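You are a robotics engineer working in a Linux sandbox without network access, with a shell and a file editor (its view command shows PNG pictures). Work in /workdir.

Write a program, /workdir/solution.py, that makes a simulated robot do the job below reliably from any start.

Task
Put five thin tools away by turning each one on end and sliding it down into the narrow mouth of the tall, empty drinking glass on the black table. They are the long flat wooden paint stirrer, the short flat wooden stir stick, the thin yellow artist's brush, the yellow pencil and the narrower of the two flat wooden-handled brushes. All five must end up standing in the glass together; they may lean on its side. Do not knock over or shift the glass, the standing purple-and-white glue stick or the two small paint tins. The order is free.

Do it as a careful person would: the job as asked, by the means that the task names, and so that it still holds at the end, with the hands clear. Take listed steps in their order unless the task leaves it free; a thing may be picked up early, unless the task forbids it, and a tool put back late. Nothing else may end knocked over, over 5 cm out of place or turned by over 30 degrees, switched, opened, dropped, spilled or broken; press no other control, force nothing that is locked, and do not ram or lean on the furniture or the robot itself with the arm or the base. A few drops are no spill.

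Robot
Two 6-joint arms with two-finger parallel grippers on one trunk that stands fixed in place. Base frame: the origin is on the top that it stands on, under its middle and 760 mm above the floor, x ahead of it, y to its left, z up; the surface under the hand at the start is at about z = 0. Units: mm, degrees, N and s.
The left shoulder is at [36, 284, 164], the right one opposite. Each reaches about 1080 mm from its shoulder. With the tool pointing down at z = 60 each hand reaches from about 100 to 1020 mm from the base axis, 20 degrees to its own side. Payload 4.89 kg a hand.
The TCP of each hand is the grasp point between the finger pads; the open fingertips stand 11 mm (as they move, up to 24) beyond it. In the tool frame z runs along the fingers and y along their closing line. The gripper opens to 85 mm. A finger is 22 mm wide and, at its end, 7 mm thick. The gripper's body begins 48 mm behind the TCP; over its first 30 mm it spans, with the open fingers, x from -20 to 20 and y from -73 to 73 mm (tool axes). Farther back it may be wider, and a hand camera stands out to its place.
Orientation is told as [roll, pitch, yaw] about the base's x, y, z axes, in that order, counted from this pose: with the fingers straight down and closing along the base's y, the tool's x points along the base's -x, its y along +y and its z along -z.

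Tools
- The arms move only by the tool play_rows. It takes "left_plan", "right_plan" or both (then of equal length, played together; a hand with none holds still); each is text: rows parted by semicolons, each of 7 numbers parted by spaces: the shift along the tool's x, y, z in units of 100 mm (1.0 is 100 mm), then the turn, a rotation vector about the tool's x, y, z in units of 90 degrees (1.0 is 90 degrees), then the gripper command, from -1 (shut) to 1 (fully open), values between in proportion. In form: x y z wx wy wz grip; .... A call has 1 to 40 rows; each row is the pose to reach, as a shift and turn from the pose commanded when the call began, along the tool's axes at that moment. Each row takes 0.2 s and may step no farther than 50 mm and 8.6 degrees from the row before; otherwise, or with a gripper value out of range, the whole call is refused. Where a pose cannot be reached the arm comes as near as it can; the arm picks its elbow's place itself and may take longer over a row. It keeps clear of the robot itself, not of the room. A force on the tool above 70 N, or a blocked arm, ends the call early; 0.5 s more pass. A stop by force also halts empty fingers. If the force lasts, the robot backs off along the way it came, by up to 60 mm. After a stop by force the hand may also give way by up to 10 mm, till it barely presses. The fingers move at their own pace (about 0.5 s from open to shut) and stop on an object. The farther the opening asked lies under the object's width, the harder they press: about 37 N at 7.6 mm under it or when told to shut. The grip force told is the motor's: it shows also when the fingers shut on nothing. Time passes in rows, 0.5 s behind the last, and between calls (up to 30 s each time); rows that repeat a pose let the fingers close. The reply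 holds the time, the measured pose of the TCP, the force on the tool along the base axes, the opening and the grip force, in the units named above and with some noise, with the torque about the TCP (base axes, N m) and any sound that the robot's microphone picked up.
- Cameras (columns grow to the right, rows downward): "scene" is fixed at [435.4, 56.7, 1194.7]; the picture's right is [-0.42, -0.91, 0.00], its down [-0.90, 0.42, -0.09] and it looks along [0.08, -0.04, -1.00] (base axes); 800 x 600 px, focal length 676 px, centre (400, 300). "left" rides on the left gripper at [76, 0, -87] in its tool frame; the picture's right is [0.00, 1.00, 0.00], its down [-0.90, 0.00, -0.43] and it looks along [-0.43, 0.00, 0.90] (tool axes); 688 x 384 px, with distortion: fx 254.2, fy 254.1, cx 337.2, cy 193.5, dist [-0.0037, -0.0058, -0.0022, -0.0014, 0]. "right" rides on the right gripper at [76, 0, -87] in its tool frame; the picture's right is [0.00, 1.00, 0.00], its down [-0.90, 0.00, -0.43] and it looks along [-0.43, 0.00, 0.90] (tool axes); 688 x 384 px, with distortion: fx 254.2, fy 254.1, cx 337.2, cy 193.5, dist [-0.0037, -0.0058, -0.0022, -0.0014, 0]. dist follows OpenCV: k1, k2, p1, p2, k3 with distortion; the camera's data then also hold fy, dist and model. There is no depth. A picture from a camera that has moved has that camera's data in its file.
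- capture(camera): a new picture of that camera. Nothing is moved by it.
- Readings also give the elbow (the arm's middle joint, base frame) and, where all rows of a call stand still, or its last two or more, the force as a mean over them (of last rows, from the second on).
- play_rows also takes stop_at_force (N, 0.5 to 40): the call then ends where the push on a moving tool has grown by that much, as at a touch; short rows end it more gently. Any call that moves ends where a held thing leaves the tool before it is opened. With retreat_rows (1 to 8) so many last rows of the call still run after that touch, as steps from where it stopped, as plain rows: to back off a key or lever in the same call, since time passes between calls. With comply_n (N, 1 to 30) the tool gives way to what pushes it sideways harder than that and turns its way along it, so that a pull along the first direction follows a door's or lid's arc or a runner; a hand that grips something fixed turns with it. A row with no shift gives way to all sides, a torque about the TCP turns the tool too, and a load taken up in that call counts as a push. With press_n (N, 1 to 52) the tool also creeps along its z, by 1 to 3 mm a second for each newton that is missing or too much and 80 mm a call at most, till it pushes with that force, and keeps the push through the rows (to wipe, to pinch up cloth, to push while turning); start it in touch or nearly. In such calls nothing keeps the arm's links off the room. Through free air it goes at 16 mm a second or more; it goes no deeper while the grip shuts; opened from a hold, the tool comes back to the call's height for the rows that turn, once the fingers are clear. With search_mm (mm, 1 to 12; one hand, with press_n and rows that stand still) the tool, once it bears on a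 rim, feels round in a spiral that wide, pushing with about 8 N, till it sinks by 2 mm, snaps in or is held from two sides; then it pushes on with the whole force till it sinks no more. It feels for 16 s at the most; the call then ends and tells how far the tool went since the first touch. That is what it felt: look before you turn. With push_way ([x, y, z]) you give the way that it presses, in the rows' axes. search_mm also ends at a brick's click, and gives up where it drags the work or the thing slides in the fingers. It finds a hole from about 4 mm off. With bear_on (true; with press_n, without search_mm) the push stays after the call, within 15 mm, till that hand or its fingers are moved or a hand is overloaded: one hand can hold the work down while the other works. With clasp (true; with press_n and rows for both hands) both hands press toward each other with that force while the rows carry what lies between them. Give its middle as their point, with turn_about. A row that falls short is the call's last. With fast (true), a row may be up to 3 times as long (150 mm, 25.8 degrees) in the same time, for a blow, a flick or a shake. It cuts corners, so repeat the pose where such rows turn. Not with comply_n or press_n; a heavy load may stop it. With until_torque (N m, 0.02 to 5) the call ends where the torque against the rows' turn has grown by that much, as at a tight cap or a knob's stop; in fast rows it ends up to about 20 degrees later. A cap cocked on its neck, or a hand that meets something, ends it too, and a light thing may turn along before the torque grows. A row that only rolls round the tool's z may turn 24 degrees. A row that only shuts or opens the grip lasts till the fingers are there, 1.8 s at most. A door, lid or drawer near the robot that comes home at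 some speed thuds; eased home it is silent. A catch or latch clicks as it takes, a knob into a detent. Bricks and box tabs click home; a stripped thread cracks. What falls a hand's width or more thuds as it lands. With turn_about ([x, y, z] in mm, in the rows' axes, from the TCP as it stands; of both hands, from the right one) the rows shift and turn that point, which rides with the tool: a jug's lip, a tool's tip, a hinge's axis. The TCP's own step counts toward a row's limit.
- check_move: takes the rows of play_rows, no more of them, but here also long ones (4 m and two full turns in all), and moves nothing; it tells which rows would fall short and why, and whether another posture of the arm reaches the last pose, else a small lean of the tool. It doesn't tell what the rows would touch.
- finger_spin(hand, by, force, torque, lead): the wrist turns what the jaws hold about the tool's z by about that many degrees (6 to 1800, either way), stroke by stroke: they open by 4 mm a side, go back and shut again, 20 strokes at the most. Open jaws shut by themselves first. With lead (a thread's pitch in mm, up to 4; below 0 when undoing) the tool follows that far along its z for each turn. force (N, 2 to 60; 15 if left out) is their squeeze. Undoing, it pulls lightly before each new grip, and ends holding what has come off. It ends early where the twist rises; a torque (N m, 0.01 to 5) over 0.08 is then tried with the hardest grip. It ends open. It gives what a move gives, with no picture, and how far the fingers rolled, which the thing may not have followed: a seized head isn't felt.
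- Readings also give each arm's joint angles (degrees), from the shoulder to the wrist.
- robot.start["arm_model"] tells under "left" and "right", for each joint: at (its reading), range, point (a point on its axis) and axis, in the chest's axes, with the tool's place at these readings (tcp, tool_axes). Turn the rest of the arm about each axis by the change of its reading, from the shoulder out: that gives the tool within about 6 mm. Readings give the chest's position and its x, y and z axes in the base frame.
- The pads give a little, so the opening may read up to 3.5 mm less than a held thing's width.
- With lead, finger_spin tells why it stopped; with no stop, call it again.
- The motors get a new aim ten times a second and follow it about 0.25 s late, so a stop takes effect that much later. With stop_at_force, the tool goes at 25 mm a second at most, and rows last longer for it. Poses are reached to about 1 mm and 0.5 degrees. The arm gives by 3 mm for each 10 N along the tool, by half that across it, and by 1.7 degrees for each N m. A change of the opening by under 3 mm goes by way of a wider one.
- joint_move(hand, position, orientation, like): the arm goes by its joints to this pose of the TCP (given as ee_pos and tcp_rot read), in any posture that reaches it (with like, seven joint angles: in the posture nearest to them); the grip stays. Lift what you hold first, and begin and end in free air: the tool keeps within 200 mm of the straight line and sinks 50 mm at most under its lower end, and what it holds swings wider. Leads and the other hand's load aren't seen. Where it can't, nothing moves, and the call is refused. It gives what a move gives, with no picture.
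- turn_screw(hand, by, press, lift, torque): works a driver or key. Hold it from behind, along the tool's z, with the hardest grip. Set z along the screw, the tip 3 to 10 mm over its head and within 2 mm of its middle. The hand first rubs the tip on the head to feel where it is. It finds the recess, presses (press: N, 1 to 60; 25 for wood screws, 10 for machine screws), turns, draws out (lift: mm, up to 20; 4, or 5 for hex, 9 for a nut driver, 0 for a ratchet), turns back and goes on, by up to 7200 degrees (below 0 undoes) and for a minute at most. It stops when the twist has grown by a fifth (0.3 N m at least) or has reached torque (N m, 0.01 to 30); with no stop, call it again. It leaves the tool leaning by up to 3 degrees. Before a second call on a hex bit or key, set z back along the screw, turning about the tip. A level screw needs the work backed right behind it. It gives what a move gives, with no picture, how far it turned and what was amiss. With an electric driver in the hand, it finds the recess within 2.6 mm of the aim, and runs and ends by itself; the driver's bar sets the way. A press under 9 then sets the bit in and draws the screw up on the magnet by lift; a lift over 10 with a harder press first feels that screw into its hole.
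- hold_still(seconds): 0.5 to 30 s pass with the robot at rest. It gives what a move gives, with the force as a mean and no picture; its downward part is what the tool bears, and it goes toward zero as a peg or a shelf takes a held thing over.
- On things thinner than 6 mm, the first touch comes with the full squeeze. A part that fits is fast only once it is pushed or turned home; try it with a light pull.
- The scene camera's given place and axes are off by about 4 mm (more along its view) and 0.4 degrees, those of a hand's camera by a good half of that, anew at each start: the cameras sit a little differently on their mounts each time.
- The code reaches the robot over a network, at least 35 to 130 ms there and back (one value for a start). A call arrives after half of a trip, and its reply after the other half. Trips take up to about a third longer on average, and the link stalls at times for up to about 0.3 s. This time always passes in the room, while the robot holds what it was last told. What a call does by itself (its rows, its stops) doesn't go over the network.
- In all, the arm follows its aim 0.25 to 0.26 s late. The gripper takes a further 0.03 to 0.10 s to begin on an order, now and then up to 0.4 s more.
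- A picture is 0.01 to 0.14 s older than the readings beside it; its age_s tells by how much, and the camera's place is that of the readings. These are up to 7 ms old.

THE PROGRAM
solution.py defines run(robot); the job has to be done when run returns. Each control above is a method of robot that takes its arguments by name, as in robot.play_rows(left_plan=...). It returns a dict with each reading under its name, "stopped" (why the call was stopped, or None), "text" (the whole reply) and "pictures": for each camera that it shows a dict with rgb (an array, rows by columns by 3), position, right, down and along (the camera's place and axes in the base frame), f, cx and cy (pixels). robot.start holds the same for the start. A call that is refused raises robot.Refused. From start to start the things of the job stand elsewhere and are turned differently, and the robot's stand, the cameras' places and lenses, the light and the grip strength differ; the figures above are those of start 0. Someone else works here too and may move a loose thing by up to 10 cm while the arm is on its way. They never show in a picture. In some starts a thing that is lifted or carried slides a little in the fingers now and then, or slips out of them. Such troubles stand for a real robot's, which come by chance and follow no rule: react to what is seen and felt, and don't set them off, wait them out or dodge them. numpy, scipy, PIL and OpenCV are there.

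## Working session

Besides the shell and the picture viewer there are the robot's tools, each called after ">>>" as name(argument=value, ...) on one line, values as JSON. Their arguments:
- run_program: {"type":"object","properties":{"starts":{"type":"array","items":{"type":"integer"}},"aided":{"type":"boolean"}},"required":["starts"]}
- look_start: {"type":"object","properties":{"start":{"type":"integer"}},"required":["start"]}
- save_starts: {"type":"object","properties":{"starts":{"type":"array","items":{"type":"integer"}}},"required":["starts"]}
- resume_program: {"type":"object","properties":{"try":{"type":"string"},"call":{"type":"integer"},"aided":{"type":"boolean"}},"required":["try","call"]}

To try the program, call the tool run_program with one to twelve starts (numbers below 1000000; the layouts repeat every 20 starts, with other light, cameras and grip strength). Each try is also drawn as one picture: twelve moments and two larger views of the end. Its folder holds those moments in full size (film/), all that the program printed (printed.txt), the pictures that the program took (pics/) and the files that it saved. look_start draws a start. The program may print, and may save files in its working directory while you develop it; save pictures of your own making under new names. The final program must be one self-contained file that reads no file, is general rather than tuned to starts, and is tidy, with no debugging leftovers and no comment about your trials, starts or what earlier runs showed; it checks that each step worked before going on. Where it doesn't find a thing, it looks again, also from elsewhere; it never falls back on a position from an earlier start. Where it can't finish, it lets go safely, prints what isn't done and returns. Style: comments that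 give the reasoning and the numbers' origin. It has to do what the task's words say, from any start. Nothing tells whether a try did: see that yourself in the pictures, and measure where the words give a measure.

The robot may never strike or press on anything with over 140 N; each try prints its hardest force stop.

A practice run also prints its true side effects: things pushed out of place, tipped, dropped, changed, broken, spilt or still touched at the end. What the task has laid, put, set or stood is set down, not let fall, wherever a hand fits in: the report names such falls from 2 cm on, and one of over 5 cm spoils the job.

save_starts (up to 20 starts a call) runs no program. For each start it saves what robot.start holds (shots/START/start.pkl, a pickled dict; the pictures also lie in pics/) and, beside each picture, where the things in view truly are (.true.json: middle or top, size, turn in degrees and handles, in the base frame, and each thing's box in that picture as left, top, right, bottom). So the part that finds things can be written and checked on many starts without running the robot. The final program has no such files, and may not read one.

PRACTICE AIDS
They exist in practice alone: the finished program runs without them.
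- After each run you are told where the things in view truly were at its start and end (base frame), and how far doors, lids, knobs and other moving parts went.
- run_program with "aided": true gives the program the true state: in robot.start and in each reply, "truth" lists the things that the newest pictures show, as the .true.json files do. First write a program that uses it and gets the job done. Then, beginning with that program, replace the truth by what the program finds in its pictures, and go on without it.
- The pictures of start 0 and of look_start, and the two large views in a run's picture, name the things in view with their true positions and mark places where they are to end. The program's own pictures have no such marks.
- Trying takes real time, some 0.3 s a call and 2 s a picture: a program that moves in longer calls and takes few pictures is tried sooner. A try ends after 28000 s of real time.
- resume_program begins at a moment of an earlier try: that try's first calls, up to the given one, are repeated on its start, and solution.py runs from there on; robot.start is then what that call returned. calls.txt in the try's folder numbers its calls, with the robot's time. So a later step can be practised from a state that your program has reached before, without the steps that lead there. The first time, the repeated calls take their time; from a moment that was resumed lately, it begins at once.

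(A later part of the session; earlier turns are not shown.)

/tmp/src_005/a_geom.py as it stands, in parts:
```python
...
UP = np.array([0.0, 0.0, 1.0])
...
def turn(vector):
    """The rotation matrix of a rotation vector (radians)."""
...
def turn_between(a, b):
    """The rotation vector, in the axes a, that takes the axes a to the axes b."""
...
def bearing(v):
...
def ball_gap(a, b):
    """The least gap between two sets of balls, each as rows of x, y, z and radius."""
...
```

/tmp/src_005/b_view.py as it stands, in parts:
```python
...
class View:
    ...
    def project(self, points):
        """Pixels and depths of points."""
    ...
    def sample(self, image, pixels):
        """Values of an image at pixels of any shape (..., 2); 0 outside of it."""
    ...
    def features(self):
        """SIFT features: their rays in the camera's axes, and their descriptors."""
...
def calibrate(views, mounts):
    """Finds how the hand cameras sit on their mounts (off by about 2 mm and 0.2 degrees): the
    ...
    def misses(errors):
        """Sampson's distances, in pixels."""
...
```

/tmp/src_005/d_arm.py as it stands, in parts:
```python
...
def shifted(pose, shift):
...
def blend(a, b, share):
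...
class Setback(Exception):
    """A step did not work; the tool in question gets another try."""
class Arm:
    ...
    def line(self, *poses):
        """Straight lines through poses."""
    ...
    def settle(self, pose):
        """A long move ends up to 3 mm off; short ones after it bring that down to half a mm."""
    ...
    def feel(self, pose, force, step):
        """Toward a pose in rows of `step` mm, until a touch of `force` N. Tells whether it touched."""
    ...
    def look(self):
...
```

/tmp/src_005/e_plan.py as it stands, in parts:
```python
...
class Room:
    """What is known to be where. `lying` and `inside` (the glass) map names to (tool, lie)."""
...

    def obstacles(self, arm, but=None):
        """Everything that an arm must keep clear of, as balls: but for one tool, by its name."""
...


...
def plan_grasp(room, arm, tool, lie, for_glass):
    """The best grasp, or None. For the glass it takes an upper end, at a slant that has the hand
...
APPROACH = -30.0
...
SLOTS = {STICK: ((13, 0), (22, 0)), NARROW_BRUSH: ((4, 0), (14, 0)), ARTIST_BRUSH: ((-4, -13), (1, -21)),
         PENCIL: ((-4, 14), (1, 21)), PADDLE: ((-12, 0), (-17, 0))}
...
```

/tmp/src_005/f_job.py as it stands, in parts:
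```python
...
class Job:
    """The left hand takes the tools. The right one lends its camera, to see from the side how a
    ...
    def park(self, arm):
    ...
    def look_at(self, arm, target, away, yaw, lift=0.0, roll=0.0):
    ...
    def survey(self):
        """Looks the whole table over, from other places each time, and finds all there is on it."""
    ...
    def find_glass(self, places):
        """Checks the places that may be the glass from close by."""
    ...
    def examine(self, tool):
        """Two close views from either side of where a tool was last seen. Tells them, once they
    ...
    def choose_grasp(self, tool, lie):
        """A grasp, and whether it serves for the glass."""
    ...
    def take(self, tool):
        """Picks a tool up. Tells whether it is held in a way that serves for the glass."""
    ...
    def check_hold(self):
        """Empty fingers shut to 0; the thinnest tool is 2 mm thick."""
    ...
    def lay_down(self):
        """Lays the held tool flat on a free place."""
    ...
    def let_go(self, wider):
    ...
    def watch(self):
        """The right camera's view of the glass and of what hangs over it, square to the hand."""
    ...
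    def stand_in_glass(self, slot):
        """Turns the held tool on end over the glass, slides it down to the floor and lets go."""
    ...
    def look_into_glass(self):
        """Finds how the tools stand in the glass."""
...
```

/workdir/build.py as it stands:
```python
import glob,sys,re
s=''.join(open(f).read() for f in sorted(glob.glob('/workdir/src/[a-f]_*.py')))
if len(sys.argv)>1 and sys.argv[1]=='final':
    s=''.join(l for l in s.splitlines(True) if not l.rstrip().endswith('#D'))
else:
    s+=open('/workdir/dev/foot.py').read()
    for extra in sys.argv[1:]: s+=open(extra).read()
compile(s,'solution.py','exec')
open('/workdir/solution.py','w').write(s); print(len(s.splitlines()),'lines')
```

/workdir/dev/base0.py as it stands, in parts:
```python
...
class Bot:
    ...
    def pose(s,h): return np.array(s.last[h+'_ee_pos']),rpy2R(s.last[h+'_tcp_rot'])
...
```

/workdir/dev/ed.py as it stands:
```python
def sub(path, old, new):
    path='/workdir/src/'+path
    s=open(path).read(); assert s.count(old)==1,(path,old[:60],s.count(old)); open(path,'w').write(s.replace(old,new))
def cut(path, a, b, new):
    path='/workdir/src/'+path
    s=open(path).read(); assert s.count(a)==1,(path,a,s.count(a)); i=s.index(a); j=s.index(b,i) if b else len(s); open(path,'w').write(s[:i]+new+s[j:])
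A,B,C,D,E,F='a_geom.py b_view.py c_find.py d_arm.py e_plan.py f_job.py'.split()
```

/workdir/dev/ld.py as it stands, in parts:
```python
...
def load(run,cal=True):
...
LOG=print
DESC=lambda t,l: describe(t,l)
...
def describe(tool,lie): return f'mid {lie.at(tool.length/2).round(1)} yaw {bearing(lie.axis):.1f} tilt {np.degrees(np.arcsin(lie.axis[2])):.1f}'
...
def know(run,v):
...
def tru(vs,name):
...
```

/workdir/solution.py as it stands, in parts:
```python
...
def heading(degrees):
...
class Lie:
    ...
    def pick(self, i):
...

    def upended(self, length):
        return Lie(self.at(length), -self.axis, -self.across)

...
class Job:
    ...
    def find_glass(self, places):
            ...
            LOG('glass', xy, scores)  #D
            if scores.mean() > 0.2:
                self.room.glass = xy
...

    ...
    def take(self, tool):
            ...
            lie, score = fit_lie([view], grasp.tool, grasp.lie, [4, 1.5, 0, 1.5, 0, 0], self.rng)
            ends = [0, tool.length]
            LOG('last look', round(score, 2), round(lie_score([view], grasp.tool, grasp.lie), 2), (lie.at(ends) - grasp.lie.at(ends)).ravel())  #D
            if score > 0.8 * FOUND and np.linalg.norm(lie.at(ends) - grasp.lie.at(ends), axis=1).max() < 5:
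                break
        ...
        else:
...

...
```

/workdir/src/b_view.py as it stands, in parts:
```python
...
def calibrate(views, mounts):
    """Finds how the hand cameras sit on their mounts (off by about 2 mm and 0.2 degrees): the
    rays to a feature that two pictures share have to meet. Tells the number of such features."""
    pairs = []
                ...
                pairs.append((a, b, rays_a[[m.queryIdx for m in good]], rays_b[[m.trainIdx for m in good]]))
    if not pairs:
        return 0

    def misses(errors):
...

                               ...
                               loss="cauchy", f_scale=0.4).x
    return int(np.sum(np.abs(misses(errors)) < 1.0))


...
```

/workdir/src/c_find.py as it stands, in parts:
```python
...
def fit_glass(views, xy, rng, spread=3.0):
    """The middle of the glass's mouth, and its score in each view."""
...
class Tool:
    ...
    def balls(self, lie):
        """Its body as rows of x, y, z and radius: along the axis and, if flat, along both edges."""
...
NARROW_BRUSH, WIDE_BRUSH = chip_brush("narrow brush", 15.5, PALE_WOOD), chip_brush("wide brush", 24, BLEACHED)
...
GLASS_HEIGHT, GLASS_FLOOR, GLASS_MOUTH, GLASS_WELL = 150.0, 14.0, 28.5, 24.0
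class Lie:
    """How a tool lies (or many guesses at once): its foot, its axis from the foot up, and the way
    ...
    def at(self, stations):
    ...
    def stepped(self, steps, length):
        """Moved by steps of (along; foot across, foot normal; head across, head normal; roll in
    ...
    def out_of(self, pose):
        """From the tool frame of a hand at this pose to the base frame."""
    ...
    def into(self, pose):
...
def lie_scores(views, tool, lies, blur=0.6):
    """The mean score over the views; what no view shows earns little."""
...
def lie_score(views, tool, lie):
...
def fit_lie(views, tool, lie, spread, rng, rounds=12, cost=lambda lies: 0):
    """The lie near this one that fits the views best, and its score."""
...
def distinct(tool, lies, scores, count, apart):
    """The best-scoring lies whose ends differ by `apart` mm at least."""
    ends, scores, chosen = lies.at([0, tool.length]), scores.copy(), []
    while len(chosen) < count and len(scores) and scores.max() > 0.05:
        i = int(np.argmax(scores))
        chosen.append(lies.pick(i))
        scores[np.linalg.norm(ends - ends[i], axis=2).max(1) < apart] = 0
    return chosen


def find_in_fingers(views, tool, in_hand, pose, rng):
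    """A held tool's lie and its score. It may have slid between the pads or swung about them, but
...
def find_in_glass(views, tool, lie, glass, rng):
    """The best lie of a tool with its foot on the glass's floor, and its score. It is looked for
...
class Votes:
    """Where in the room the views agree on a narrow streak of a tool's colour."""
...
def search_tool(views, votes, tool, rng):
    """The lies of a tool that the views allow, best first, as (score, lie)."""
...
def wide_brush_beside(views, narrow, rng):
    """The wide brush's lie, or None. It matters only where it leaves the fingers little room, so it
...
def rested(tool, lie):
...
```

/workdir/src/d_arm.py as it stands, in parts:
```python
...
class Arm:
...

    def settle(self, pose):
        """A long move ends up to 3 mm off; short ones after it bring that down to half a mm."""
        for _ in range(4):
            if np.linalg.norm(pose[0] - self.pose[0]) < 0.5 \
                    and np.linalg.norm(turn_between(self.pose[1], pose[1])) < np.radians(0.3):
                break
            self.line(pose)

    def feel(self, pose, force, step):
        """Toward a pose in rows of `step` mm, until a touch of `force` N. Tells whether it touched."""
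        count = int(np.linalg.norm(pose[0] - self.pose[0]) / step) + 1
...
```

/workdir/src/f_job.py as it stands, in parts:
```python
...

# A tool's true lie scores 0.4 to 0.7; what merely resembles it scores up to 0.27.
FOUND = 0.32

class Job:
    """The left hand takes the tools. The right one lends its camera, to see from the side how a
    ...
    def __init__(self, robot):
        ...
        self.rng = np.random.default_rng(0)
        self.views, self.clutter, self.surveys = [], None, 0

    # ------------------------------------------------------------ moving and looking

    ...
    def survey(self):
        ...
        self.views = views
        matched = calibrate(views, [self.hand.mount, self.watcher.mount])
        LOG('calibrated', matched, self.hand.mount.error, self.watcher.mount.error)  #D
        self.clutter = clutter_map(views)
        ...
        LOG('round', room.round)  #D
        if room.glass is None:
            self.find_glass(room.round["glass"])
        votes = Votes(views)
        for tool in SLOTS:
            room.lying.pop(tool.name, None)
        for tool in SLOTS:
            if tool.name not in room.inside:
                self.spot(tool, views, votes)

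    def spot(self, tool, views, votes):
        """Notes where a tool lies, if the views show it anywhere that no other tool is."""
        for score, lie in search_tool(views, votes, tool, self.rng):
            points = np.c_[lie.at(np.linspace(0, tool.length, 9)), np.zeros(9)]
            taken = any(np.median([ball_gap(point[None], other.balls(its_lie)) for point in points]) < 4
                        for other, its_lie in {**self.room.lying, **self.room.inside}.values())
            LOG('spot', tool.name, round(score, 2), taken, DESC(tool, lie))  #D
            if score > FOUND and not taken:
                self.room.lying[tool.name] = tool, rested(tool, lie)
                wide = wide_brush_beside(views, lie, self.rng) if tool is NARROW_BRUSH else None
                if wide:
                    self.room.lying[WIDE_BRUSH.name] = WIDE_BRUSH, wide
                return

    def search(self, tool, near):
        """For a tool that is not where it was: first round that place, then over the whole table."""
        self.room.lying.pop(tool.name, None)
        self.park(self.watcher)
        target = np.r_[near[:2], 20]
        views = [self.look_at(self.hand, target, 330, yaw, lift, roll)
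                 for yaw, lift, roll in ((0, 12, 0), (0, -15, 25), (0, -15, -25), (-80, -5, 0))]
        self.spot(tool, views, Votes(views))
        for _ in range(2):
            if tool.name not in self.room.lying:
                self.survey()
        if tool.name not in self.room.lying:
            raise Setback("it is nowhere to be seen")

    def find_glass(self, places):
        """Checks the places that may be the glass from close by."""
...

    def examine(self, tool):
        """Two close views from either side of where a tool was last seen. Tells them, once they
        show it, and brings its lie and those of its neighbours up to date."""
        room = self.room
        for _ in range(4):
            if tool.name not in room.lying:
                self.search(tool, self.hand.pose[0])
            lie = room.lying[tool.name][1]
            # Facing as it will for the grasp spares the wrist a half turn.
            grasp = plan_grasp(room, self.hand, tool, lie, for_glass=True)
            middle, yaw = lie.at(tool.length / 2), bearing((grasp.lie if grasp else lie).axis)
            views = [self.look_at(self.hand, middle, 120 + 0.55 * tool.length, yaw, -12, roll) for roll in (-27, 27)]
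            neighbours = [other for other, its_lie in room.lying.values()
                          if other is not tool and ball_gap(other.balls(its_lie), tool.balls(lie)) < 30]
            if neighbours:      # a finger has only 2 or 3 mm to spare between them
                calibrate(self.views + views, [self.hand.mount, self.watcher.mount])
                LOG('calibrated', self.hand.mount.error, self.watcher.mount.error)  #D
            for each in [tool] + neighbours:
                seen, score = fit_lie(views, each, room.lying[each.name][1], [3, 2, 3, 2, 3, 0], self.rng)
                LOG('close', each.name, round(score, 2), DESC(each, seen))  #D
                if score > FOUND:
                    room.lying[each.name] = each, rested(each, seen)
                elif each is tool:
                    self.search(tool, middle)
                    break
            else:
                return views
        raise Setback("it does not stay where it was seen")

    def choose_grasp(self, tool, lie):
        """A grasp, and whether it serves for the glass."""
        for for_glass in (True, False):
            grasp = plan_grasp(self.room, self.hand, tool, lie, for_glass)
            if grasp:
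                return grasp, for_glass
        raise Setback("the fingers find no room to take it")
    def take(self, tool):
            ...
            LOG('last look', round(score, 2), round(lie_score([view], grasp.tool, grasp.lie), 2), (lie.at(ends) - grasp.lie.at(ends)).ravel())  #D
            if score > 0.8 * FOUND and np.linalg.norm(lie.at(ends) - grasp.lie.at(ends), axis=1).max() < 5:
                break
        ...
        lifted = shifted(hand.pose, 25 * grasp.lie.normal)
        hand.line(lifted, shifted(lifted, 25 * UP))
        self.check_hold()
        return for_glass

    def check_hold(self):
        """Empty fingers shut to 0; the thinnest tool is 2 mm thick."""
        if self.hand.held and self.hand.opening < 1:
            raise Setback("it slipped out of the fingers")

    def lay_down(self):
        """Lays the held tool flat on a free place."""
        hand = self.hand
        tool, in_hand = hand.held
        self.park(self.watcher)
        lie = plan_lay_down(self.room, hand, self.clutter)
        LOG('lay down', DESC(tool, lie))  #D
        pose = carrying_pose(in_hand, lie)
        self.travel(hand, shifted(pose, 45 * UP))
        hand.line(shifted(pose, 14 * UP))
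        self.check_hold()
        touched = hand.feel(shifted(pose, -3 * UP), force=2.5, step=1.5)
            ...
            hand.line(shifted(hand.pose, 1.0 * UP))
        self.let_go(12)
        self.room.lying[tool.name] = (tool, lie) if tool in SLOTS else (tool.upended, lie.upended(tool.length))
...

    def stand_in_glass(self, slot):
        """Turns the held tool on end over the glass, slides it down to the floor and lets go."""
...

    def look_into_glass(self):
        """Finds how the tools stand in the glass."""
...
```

```bash
cd /workdir; python3 - <<'E'
exec(open('/workdir/dev/ed.py').read())
cut(D,'    def settle(self, pose):','    def feel(','''    def settle(self, pose):
        """A long move ends up to 3 mm off. Short ones after it bring that down to half a mm; they
        aim a little short, as the joints overshoot when they break loose."""
        for _ in range(4):
            if np.linalg.norm(pose[0] - self.pose[0]) < 0.6 \\
                    and np.linalg.norm(turn_between(self.pose[1], pose[1])) < np.radians(0.4):
                break
            self.line(blend(self.pose, pose, 0.65))

''')
sub(C,'def find_in_fingers(','''def find_near(views, tool, lie, rng):
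    """A lying tool's lie and its score. Its sides alone would also fit if it had been pushed along
    its own length, so all of that line is tried."""
    pushed = lie.stepped(np.outer(np.arange(-100, 101, 2), [1, 0, 0, 0, 0, 0]), tool.length)
    guesses = [lie] + distinct(tool, pushed, lie_scores(views, tool, pushed, 2.0), 1, 0)
    return max((fit_lie(views, tool, guess, [3, 2, 3, 2, 3, 0], rng) for guess in guesses), key=lambda fit: fit[1])


def find_in_fingers(''')
sub(E,'''    def obstacles(self, arm, but=None):''','''    def is_taken(self, tool, lie):
        """Whether another tool is known to be along most of this lie."""
        points = np.c_[lie.at(np.linspace(0, tool.length, 9)), np.zeros(9)]
        return any(np.median([ball_gap(point[None], other.balls(its_lie)) for point in points]) < 2
                   for name, (other, its_lie) in {**self.lying, **self.inside}.items() if name != tool.name)

    def is_in_glass(self, tool, lie):
        middle = lie.at(tool.length / 2)
        return abs(lie.axis[2]) > 0.8 and np.linalg.norm(middle[:2] - self.glass) < GLASS_MOUTH + 5

    def obstacles(self, arm, but=None):''')
cut(F,'# A tool\'s true lie scores','class Job','''# A tool's true lie scores 0.35 to 0.7, and what merely resembles it up to 0.27. Where it is
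# expected anyway and only a part of it may show, less will do.
FOUND, CONFIRMED = 0.32, 0.22


''')
sub(F,'''        self.views, self.clutter, self.surveys = [], None, 0
''','''        self.views, self.clutter, self.surveys = [], None, 0
        self.lost = {}      # by a tool's name: round which point to look for it anew
''')
sub(F,'''        matched = calibrate(views, [self.hand.mount, self.watcher.mount])
        LOG('calibrated', matched, self''','''        calibrate(views, [self.hand.mount, self.watcher.mount])
        LOG('calibrated', self''')
sub(B,'''rays to a feature that two pictures share have to meet. Tells the number of such features."""''','''rays to a feature that two pictures share have to meet."""''')
sub(B,'''    if not pairs:
        return 0
''','''    if not pairs:
        return
''')
sub(B,'''    return int(np.sum(np.abs(misses(errors)) < 1.0))
''','''    misses(errors)      # leaves the mounts at the result
''')
cut(F,'''        if room.glass is None:
            self.find_glass(''','    def find_glass(','''        if room.glass is None:
            self.find_glass(room.round["glass"])
        if room.glass is not None:
            votes = Votes(views)
            room.lying.clear()
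            for tool in SLOTS:
                if tool.name not in room.inside:
                    self.spot(tool, views, votes)

    def spot(self, tool, views, votes):
        """Notes where a tool lies, if the views show it outside the glass where no other tool is."""
        room = self.room
        for score, lie in search_tool(views, votes, tool, self.rng):
            LOG('spot', tool.name, round(score, 2), room.is_taken(tool, lie), DESC(tool, lie))  #D
            if score > FOUND and not room.is_taken(tool, lie) and not room.is_in_glass(tool, lie):
                room.lying[tool.name] = tool, rested(tool, lie)
                wide = wide_brush_beside(views, lie, self.rng) if tool is NARROW_BRUSH else None
                if wide:
                    room.lying[WIDE_BRUSH.name] = WIDE_BRUSH, wide
                return

    def search(self, tool, near):
        """For a tool that is not where it was: first round a point, then over the whole table.
        Tells whether it was found."""
        lying = self.room.lying
        lying.pop(tool.name, None)
        self.park(self.watcher)
        views = [self.look_at(self.hand, np.r_[near[:2], 20], 330, yaw, lift, roll)
                 for yaw, lift, roll in ((0, 12, 0), (0, -15, 25), (0, -15, -25), (-80, -5, 0))]
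        self.spot(tool, views, Votes(views))
        if tool.name not in lying:
            self.survey()
        return tool.name in lying

''')
cut(F,'    def examine(self, tool):','    def choose_grasp(','''    def examine(self, tool):
        """Two close views from either side of a tool. Tells them, once they show it where it was
        last seen, and brings its lie and those of its neighbours up to date."""
        room = self.room
        for _ in range(4):
            if tool.name in self.lost or tool.name not in room.lying:
                if not self.search(tool, self.lost.pop(tool.name, room.glass)):
                    raise Setback("it is nowhere to be seen")
            lie = room.lying[tool.name][1]
            # Facing as it will for the grasp spares the wrist a half turn.
            grasp = plan_grasp(room, self.hand, tool, lie, for_glass=True)
            middle, yaw = lie.at(tool.length / 2), bearing((grasp.lie if grasp else lie).axis)
            views = [self.look_at(self.hand, middle, 120 + 0.55 * tool.length, yaw, -12, roll) for roll in (-27, 27)]
            neighbours = [other for other, its_lie in room.lying.values()
                          if other is not tool and ball_gap(other.balls(its_lie), tool.balls(lie)) < 30]
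            if neighbours:      # a finger has only 2 or 3 mm to spare between them
                calibrate(self.views + views, [self.hand.mount, self.watcher.mount])
                LOG('calibrated', self.hand.mount.error, self.watcher.mount.error)  #D
            for each in [tool] + neighbours:
                expected = room.lying[each.name][1]
                seen, score = find_near(views, each, expected, self.rng)
                LOG('close', each.name, round(score, 2), DESC(each, seen))  #D
                if score > 0.9 * FOUND and not room.is_taken(each, seen):
                    room.lying[each.name] = each, rested(each, seen)
                elif score < CONFIRMED or each is tool:
                    self.lost[each.name] = expected.at(each.length / 2)
            # A neighbour that has gone may now be in the fingers' way.
            for other in neighbours:
                if other in SLOTS and other.name in self.lost:
                    self.search(other, self.lost.pop(other.name))
            if tool.name in room.lying and tool.name not in self.lost:
                return views
        raise Setback("it does not stay where it was seen")

''')
sub(F,"if score > 0.8 * FOUND and np.linalg","if score > CONFIRMED and np.linalg")
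sub(F,'''        hand.line(lifted, shifted(lifted, 25 * UP))
        self.check_hold()
''','''        hand.line(lifted, shifted(lifted, 25 * UP))
        self.check_hold()
        view = hand.look()  #D
        LOG('lifted', round(lie_score([view], hand.held[0], hand.held[1].out_of(hand.pose)), 2), *[(round(s, 2), DESC(hand.held[0], l)) for l, s in [find_in_fingers([view], *hand.held, hand.pose, self.rng)]])  #D
''')
cut(F,'''        hand.line(shifted(pose, 14 * UP))''','''        self.let_go(12)''','''        self.check_hold()
        touched = hand.feel(shifted(pose, 12 * UP), force=2.5, step=5) \\
            or hand.feel(shifted(pose, -3 * UP), force=2.5, step=1.5)
        if touched and hand.pose[0][2] > pose[0][2] + 10:
            # One end has come down first. A firmer push swings it flat between the pads.
            hand.feel(shifted(pose, 3 * UP), force=8, step=1.5)
        self.check_hold()
        LOG('laid', touched, hand.pose[0] - pose[0], hand.force)  #D
        if touched:
            hand.line(shifted(hand.pose, 1.0 * UP))
''')
cut(F,'''        tool, in_hand = hand.held
        expected = in_hand.out_of(hand.pose)''','    def stand_in_glass','''        tool, in_hand = hand.held
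        lie, score = find_in_fingers(views, tool, in_hand, hand.pose, self.rng)
        LOG('in hand', round(score, 2), [round(lie_score([v], tool, lie), 2) for v in views], ((lie.at([0, tool.length]) - in_hand.out_of(hand.pose).at([0, tool.length])) @ np.column_stack([lie.axis, lie.across, lie.normal])).ravel(), DESC(tool, lie))  #D
        if score < CONFIRMED:
            raise Setback("it is not seen in the fingers")
        hand.held = tool, lie.into(hand.pose)

''')
cut(F,'    def look_into_glass(self):',None,'''    def look_into_glass(self, newcomer):
        """Finds how the tools stand in the glass. Tells whether the newcomer is seen among them."""
        room = self.room
        mouth = np.r_[room.glass, 110]
        views = [self.look_at(self.hand, mouth, 250, APPROACH, 22), self.watch(),
                 self.look_at(self.hand, mouth, 250, APPROACH, -5, -35)]
        LOG('glass after', *fit_glass(views, room.glass, self.rng))  #D
        for name, (tool, lie) in room.inside.items():
            if name != newcomer.name:
                # They hide each other, so one is taken to have moved only if that fits clearly better.
                seen, score = find_in_glass(views, tool, lie, room.glass, self.rng)
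                LOG('standing', name, round(score, 2), round(lie_score(views, tool, lie), 2), room.is_taken(tool, seen), DESC(tool, seen))  #D
                if score > max(FOUND, lie_score(views, tool, lie) + 0.04) and not room.is_taken(tool, seen):
                    room.inside[name] = tool, seen
        upright = Lie(np.r_[room.glass, GLASS_FLOOR], UP)
        guesses = [room.inside[newcomer.name]] if newcomer.name in room.inside \\
            else [(newcomer, upright), (newcomer.upended, upright)]
        (seen, score), tool = max(((find_in_glass(views, tool, lie, room.glass, self.rng), tool)
                                   for tool, lie in guesses), key=lambda fit: fit[0][1])
        LOG('newcomer', tool.name, round(score, 2), room.is_taken(tool, seen), DESC(tool, seen))  #D
        if score < FOUND or room.is_taken(tool, seen):
            return False
        room.inside[tool.name] = tool, seen
        return True

    # ------------------------------------------------------------ all of it

    def put_away(self, tool):
        room = self.room
        if not self.take(tool):
            self.lay_down()
            if not self.take(tool):
                raise Setback("it cannot be held by its end")
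        self.stand_in_glass(SLOTS[tool])
        if not self.look_into_glass(tool):
            # The others may hide it: it counts as inside if it is nowhere on the table.
            released = room.inside.pop(tool.name)
            if self.search(tool, room.glass):
                raise Setback("it did not stay in the glass")
            room.inside[tool.name] = released

    def recover(self):
        """After a setback: the hand comes free and empty."""
        hand = self.hand
        if hand.pose[0][2] < 260:
            hand.line(shifted(hand.pose, 60 * UP))
        if hand.held and hand.opening < 1:
            tool, hand.held = hand.held[0], None
            self.lost[tool.name] = hand.pose[0]
            if np.linalg.norm(hand.pose[0][:2] - self.room.glass) < 120:
                self.look_into_glass(tool)
        elif hand.held:
            self.lay_down()

    def do(self):
        room = self.room
        for _ in range(3):
            if room.glass is None:
                self.survey()
        if room.glass is None:
            raise Setback("the glass is nowhere to be seen")
        # Three tries for each tool, and three more at the end, when the others are out of its way.
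        troubled = False
        for tool in [tool for tool in SLOTS for _ in range(3)] * 2:
            try:
                if troubled:
                    self.recover()
                    troubled = False
                if tool.name not in room.inside:
                    LOG('=====', tool.name)  #D
                    self.put_away(tool)
            except (Setback, self.robot.Refused) as setback:
                print(f"{tool.name}: {setback}")
                LOG('SETBACK', setback)  #D
                troubled = True
        if troubled:
            self.recover()

    def withdraw(self):
        """Both hands end empty and away from the things."""
        hand = self.hand
        if hand.held:
            hand.feel(shifted(hand.pose, -hand.pose[0][2] * UP), force=4, step=4)
            self.let_go(20)
            hand.line(shifted(hand.pose, 80 * UP))
        for arm in (self.watcher, hand):
            self.park(arm)


def run(robot):
    job = Job(robot)
    for step in (job.do, job.withdraw):
        try:
            step()
        except (Setback, robot.Refused) as setback:
            print(f"stopped: {setback}")
    left = [tool.name for tool in SLOTS if tool.name not in job.room.inside]
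    print("not in the glass: " + ", ".join(left) if left else "all five tools stand in the glass")
''')
E
python3 build.py; cat > /tmp/h3.py <<'E'
exec(open('/workdir/dev/ld.py').read())
rng=np.random.default_rng(0)
for r in ['005_start0','005_start1']:
    run='/workdir/runs/'+r; V=load(run)
    M=[v for v in V if 'look_into' in v.tag]
    room=Room([])
    for views in zip(M[::3],M[1::3],M[2::3]):
        k=know(run,views[0]); room.glass=k['glass']; new=list(k['inside'])[-1]
        room.inside[new]=k['inside'][new]
        print(views[0].tag,'glass',*fit_glass(views,room.glass,rng))
        for name,(tool,lie) in room.inside.items():
            t=time.time(); seen,s=find_in_glass(views,tool,lie,room.glass,rng)
            ok=s>max(FOUND,lie_score(views,tool,lie)+.04*(name!=new)) and not room.is_taken(tool,seen)
            print('  ',name,round(s,2),round(lie_score(views,tool,lie),2),room.is_taken(tool,seen),ok,describe(tool,seen),tru(views,name),round(time.time()-t,1))
            if ok: room.inside[name]=tool,seen
        up=Lie(np.r_[room.glass,GLASS_FLOOR],UP)
        print('     absent:',[(t.name[:6],round(s,2),room.is_taken(t,l)) for T in SLOTS if T.name not in room.inside for t in (T,T.upended) for l,s in [find_in_glass(views,t,up,room.glass,rng)]])
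    for a,b in zip(*[iter([v for v in V if 'examine' in v.tag])]*2):
        k=know(run,a)
        for name,(tool,lie) in k['lying'].items():
            if a.sample(a.seen,a.project(lie.at(np.array([0,tool.length])))[0]).min()>.5 and np.linalg.norm(a.eye-lie.at(tool.length/2))<300 and int(a.tag[:3])<235:
                l,s=find_near([a,b],tool,lie,rng); l2,s2=find_near([a,b],tool,lie.stepped(np.array([37,0,0,0,0,0.]),tool.length),rng)
                wrong=max(find_near([a,b],tool,lie.stepped(np.array([0,d,0,e,0,0.]),tool.length),rng)[1] for d,e in ((30,50),(-25,-25),(-20,30)))
                print(a.tag,name,round(s,2),round(s2,2),'wrong',round(wrong,2),describe(tool,l),tru([a,b],name) if name!='wide brush' else '')
E
python3 /tmp/h3.py
```

```text
1577 lines
063_look_into_glass glass [580.15 119.61] [ 0.06 -0.07  0.69]
   stir stick 0.58 0.42 False True mid [597.  110.7  90.5] yaw -28.8 tilt 84.5 || [598.0, 110.0, 89.0] 154.0 85 0.2
     absent: [('narrow', 0.29, False), ('narrow', 0.25, False), ('artist', 0.08, False), ('artist', 0.14, False), ('pencil', 0.07, False), ('pencil', 0.12, True), ('paint ', 0.27, False), ('paint ', 0.27, False)]
120_look_into_glass glass [580.56 119.74] [ 0.17 -0.05  0.68]
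   stir stick 0.25 0.23 False False mid [596.2 110.3  88. ] yaw -81.0 tilt 84.3 || [598.0, 110.0, 89.0] 154.0 85 1.3
   narrow brush 0.45 0.28 False True mid [592.8 113.6 112.1] yaw -36.0 tilt 83.4 || [593.0, 113.0, 111.0] -32.0 83 0.1
     absent: [('artist', 0.1, False), ('artist', 0.12, True), ('pencil', 0.09, True), ('pencil', 0.13, False), ('paint ', 0.21, False), ('paint ', 0.18, False)]
151_look_into_glass glass [579.74 119.2 ] [ 0.21 -0.01  0.63]
   stir stick 0.26 0.2 False False mid [595.  112.4  87.7] yaw -110.9 tilt 87.8 || [598.0, 110.0, 89.0] 154.0 85 1.2
   narrow brush 0.38 0.38 False False mid [592.9 113.1 112. ] yaw -35.8 tilt 83.5 || [593.0, 113.0, 111.0] -32.0 83 1.4
   artist's brush 0.56 0.18 False True mid [577.2 101.9 101.7] yaw -45.4 tilt 81.1 || [578.0, 102.0, 103.0] -45.0 81 0.1
     absent: [('pencil', 0.14, True), ('pencil', 0.16, False), ('paint ', 0.24, False), ('paint ', 0.2, False)]
183_look_into_glass glass [580.19 119.55] [ 0.22 -0.    0.57]
   stir stick 0.3 0.14 False False mid [602.2 119.8  89.6] yaw 48.1 tilt 82.9 || [598.0, 110.0, 89.0] 154.0 85 1.3
   narrow brush 0.33 0.32 False False mid [593.2 113.2 111.7] yaw -34.9 tilt 83.4 || [593.0, 113.0, 111.0] -32.0 83 1.4
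   artist's brush 0.54 0.54 False False mid [577.4 102.  101.7] yaw -45.5 tilt 81.4 || [578.0, 102.0, 103.0] -45.0 81 0.1
   pencil 0.48 0.16 False True mid [594.3 133.8  96.9] yaw -11.0 tilt 80.8 || [595.0, 133.0, 100.0] -13.0 82 0.1
     absent: [('paint ', 0.21, False), ('paint ', 0.22, False)]
213_look_into_glass glass [580.22 119.46] [ 0.23 -0.02  0.52]
   stir stick 0.4 0.16 False True mid [577.1 119.3  86.1] yaw -60.7 tilt 77.3 || [598.0, 110.0, 89.0] 154.0 85 1.2
   narrow brush 0.32 0.19 True False mid [576.6 108.9 110. ] yaw -45.3 tilt 78.3 || [593.0, 113.0, 111.0] -31.0 83 1.3
   artist's brush 0.21 0.18 True False mid [587.  109.1 102.6] yaw -19.1 tilt 78.5 || [578.0, 102.0, 103.0] -46.0 81 1.2
   pencil 0.4 0.38 False False mid [593.1 133.7  97.3] yaw -19.9 tilt 82.0 || [595.0, 133.0, 100.0] -13.0 82 1.4
   paint stirrer 0.53 0.15 False True mid [579.1 106.7 136. ] yaw -57.2 tilt 77.8 || [580.0, 106.0, 136.0] 122.0 78 0.1
     absent: []
036_examine stir stick 0.69 0.69 wrong 0.68 mid [830.2  50.1  72.4] yaw -89.9 tilt 0.2 || [830.0, 50.0, 73.0] -90.0 0
070_examine narrow brush 0.43 0.43 wrong 0.33 mid [ 381.8 -188.1   46.1] yaw -5.6 tilt 25.2 || [382.0, -188.0, 46.0] -6.0 26
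070_examine wide brush 0.38 0.38 wrong 0.37 mid [ 385.  -232.    46.2] yaw -9.8 tilt 23.9 
070_examine artist's brush 0.54 0.54 wrong 0.31 mid [ 375.  -163.8   41.7] yaw 0.4 tilt 27.9 || [375.0, -164.0, 42.0] 0.0 26
091_examine narrow brush 0.41 0.41 wrong 0.4 mid [346.9 -11.4   4.2] yaw 74.3 tilt 0.0 || [346.0, -13.0, 5.0] 74.0 1
127_examine artist's brush 0.53 0.53 wrong 0.35 mid [ 372.4 -161.8   40.5] yaw -0.8 tilt 26.8 || [372.0, -162.0, 42.0] -1.0 26
158_examine pencil 0.53 0.53 wrong 0.43 mid [682.1 105.5   5.4] yaw 47.9 tilt 2.4 || [683.0, 106.0, 4.0] 48.0 0
190_examine paint stirrer 0.65 0.64 wrong 0.36 mid [500.1 230.1  73.9] yaw 90.1 tilt 0.0 || [500.0, 230.0, 74.0] -90.0 0
059_look_into_glass glass [583.2   86.43] [ 0.36 -0.    0.65]
   stir stick 0.5 0.41 False True mid [600.2  75.7  90.7] yaw -29.4 tilt 85.2 || [601.0, 75.0, 89.0] 151.0 86 0.2
     absent: [('narrow', 0.3, True), ('narrow', 0.19, True), ('artist', 0.07, False), ('artist', 0.13, False), ('pencil', 0.08, False), ('pencil', 0.11, False), ('paint ', 0.22, False), ('paint ', 0.22, False)]
193_look_into_glass glass [583.08  86.7 ] [0.41 0.03 0.56]
   stir stick 0.46 0.46 False False mid [600.3  76.2  90.7] yaw -32.7 tilt 85.2 || [601.0, 75.0, 89.0] 152.0 86 0.2
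   artist's brush 0.55 0.13 False True mid [592.3  90.4 100.4] yaw 34.8 tilt 74.5 || [592.0, 90.0, 101.0] 34.0 83 1.1
     absent: [('narrow', 0.24, False), ('narrow', 0.21, False), ('pencil', 0.15, False), ('pencil', 0.19, False), ('paint ', 0.21, False), ('paint ', 0.21, False)]
226_look_into_glass glass [583.58  86.55] [0.43 0.15 0.56]
   stir stick 0.4 0.38 False False mid [602.3  74.8  88.7] yaw -32.5 tilt 85.3 || [601.0, 75.0, 89.0] 152.0 86 1.1
   artist's brush 0.47 0.44 False False mid [592.3  89.1 100.6] yaw 33.5 tilt 75.1 || [592.0, 90.0, 101.0] 33.0 83 0.1
   pencil 0.52 0.3 False True mid [595.2 103.9  97.9] yaw 11.1 tilt 83.7 || [596.0, 103.0, 100.0] -165.0 86 0.1
     absent: [('narrow', 0.24, False), ('narrow', 0.21, False), ('paint ', 0.23, False), ('paint ', 0.23, False)]
260_look_into_glass glass [583.55  86.56] [0.48 0.26 0.55]
   stir stick 0.37 0.22 False True mid [569.6 101.6  88.7] yaw -169.9 tilt 85.1 || [601.0, 75.0, 89.0] 152.0 86 1.1
   artist's brush 0.32 0.3 False False mid [592.5  89.6 100.3] yaw 32.0 tilt 74.9 || [592.0, 90.0, 101.0] 33.0 83 1.1
   pencil 0.44 0.42 False False mid [595.6 104.9  98.2] yaw 7.5 tilt 84.2 || [596.0, 103.0, 100.0] -165.0 86 1.2
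   paint stirrer 0.48 0.19 False True mid [563.3  98.1 140.3] yaw 165.3 tilt 85.8 || [563.0, 97.0, 139.0] -16.0 94 0.1
     absent: [('narrow', 0.31, True), ('narrow', 0.25, False)]
036_examine stir stick 0.68 0.68 wrong 0.68 mid [829.5  50.1  73.3] yaw -89.9 tilt 0.3 || [830.0, 50.0, 73.0] -90.0 0
066_examine narrow brush 0.42 0.42 wrong 0.29 mid [ 381.5 -188.2   47.4] yaw -5.7 tilt 25.5 || [382.0, -188.0, 46.0] -6.0 26
066_examine wide brush 0.42 0.42 wrong 0.32 mid [ 384.9 -231.9   47.3] yaw -9.6 tilt 24.0 
066_examine artist's brush 0.55 0.55 wrong 0.35 mid [ 374.8 -163.5   43.3] yaw 0.4 tilt 27.3 || [375.0, -164.0, 42.0] 0.0 26
089_examine narrow brush 0.4 0.4 wrong 0.4 mid [327.9 -11.5   4.6] yaw 74.7 tilt -0.2 || [328.0, -13.0, 5.0] 75.0 1
141_examine narrow brush 0.4 0.4 wrong 0.33 mid [330.3  23.8   5. ] yaw -89.2 tilt -1.4 || [329.0, 25.0, 5.0] -89.0 0
167_examine artist's brush 0.57 0.57 wrong 0.43 mid [ 374.6 -163.2   42.3] yaw 0.5 tilt 26.7 || [374.0, -164.0, 42.0] 0.0 26
200_examine pencil 0.6 0.6 wrong 0.45 mid [709.  259.7   4.5] yaw -159.5 tilt 0.1 || [707.0, 258.0, 4.0] -159.0 0
233_examine paint stirrer 0.64 0.64 wrong 0.64 mid [500.  229.6  74.2] yaw 90.0 tilt 0.4 || [500.0, 230.0, 74.0] -90.0 0
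```

```bash
cd /workdir; python3 - <<'E'
exec(open('/workdir/dev/ed.py').read())
sub(C,'''    def upended(self, length):''','''    def off(self, other, length):
        """How far its ends are from those of another lie, at the most."""
        return np.linalg.norm(self.at([0, length]) - other.at([0, length]), axis=-1).max(-1)

    def upended(self, length):''')
sub(C,'''    ends, scores, chosen = lies.at([0, tool.length]), scores.copy(), []''','''    scores, chosen = scores.copy(), []''')
sub(C,'''        i = int(np.argmax(scores))
        chosen.append(lies.pick(i))
        scores[np.linalg.norm(ends - ends[i], axis=2).max(1) < apart] = 0''','''        chosen.append(lies.pick(np.argmax(scores)))
        scores[lies.off(chosen[-1], tool.length) < apart] = 0''')
sub(F,'''                if score > 0.9 * FOUND and not room.is_taken(each, seen):
                    room.lying[each.name] = each, rested(each, seen)
                elif score < CONFIRMED or each is tool:
''','''                if score > 0.9 * FOUND and seen.off(expected, each.length) < 12:
                    room.lying[each.name] = each, rested(each, seen)
                elif each in SLOTS:
''')
sub(F,"if other in SLOTS and other.name in self.lost:","if other.name in self.lost:")
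sub(F,'''            ends = [0, tool.length]
''','''            ends = [0, tool.length]  #D
''')
sub(F,"np.linalg.norm(lie.at(ends) - grasp.lie.at(ends), axis=1).max() < 5:","lie.off(grasp.lie, tool.length) < 5:")
cut(F,'''        LOG('glass after',''','''    # ------------------------------------------------------------ all of it''','''        LOG('glass after', *fit_glass(views[2:], room.glass, self.rng))  #D
        upright = Lie(np.r_[room.glass, GLASS_FLOOR], UP)
        guesses = [room.inside[newcomer.name]] if newcomer.name in room.inside \\
            else [(newcomer, upright), (newcomer.upended, upright)]
        (seen, score), tool = max(((find_in_glass(views, tool, lie, room.glass, self.rng), tool)
                                   for tool, lie in guesses), key=lambda fit: fit[0][1])
        LOG('newcomer', tool.name, round(score, 2), room.is_taken(tool, seen), DESC(tool, seen))  #D
        is_there = score > FOUND + 0.08 * room.is_taken(tool, seen)
        if is_there:
            room.inside[tool.name] = tool, seen
        for name, (tool, lie) in room.inside.items():
            if name != newcomer.name:
                # They hide each other, so one is taken to have moved only if that fits clearly better.
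                seen, score = find_in_glass(views, tool, lie, room.glass, self.rng)
                LOG('standing', name, round(score, 2), round(lie_score(views, tool, lie), 2), room.is_taken(tool, seen), DESC(tool, seen))  #D
                if score > max(FOUND, lie_score(views, tool, lie) + 0.04) and not room.is_taken(tool, seen):
                    room.inside[name] = tool, seen
        return is_there

''')
sub(F,"if scores.mean() > 0.2:","if scores.mean() > 0.3:")
E
python3 build.py; python3 -m pyflakes solution.py 2>&1 | head; cat > /tmp/g2.py <<'E'
exec(open('/workdir/dev/ld.py').read())
rng=np.random.default_rng(0)
for r in ['005_start0','005_start1']:
    run='/workdir/runs/'+r; V=load(run)
    M=[v for v in V if 'find_glass' in v.tag]; g=know(run,M[0])['glass']
    print(g,fit_glass(M,g,rng),[fit_glass(M,g+heading(h)[:2]*d,rng)[1].mean().round(2) for d in (8,25,50,90) for h in (0.,90.,180.,270.)])
E
python3 /tmp/g2.py
```

```text
1580 lines
python3.13: No module named pyflakes
[580. 120.] (array([580.26, 119.85]), array([0.38, 0.19, 0.44], dtype=float32)) [np.float32(0.34), np.float32(0.34), np.float32(0.06), np.float32(0.09), np.float32(0.06), np.float32(0.07), np.float32(0.08), np.float32(0.11), np.float32(0.04), np.float32(0.09), np.float32(0.02), np.float32(0.08), np.float32(0.05), np.float32(0.06), np.float32(0.04), np.float32(0.05)]
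[582.  86.] (array([584.07,  87.47]), array([0.34, 0.28, 0.74], dtype=float32)) [np.float32(0.45), np.float32(0.45), np.float32(0.06), np.float32(0.09), np.float32(0.04), np.float32(0.04), np.float32(0.08), np.float32(0.06), np.float32(0.09), np.float32(0.09), np.float32(0.08), np.float32(0.06), np.float32(0.07), np.float32(0.06), np.float32(0.05), np.float32(0.09)]
```

```bash
cd /workdir; sed -i 's/if scores.mean() > 0.3:/if scores.mean() > 0.2:/' src/f_job.py; python3 build.py
```

```text
1580 lines
```

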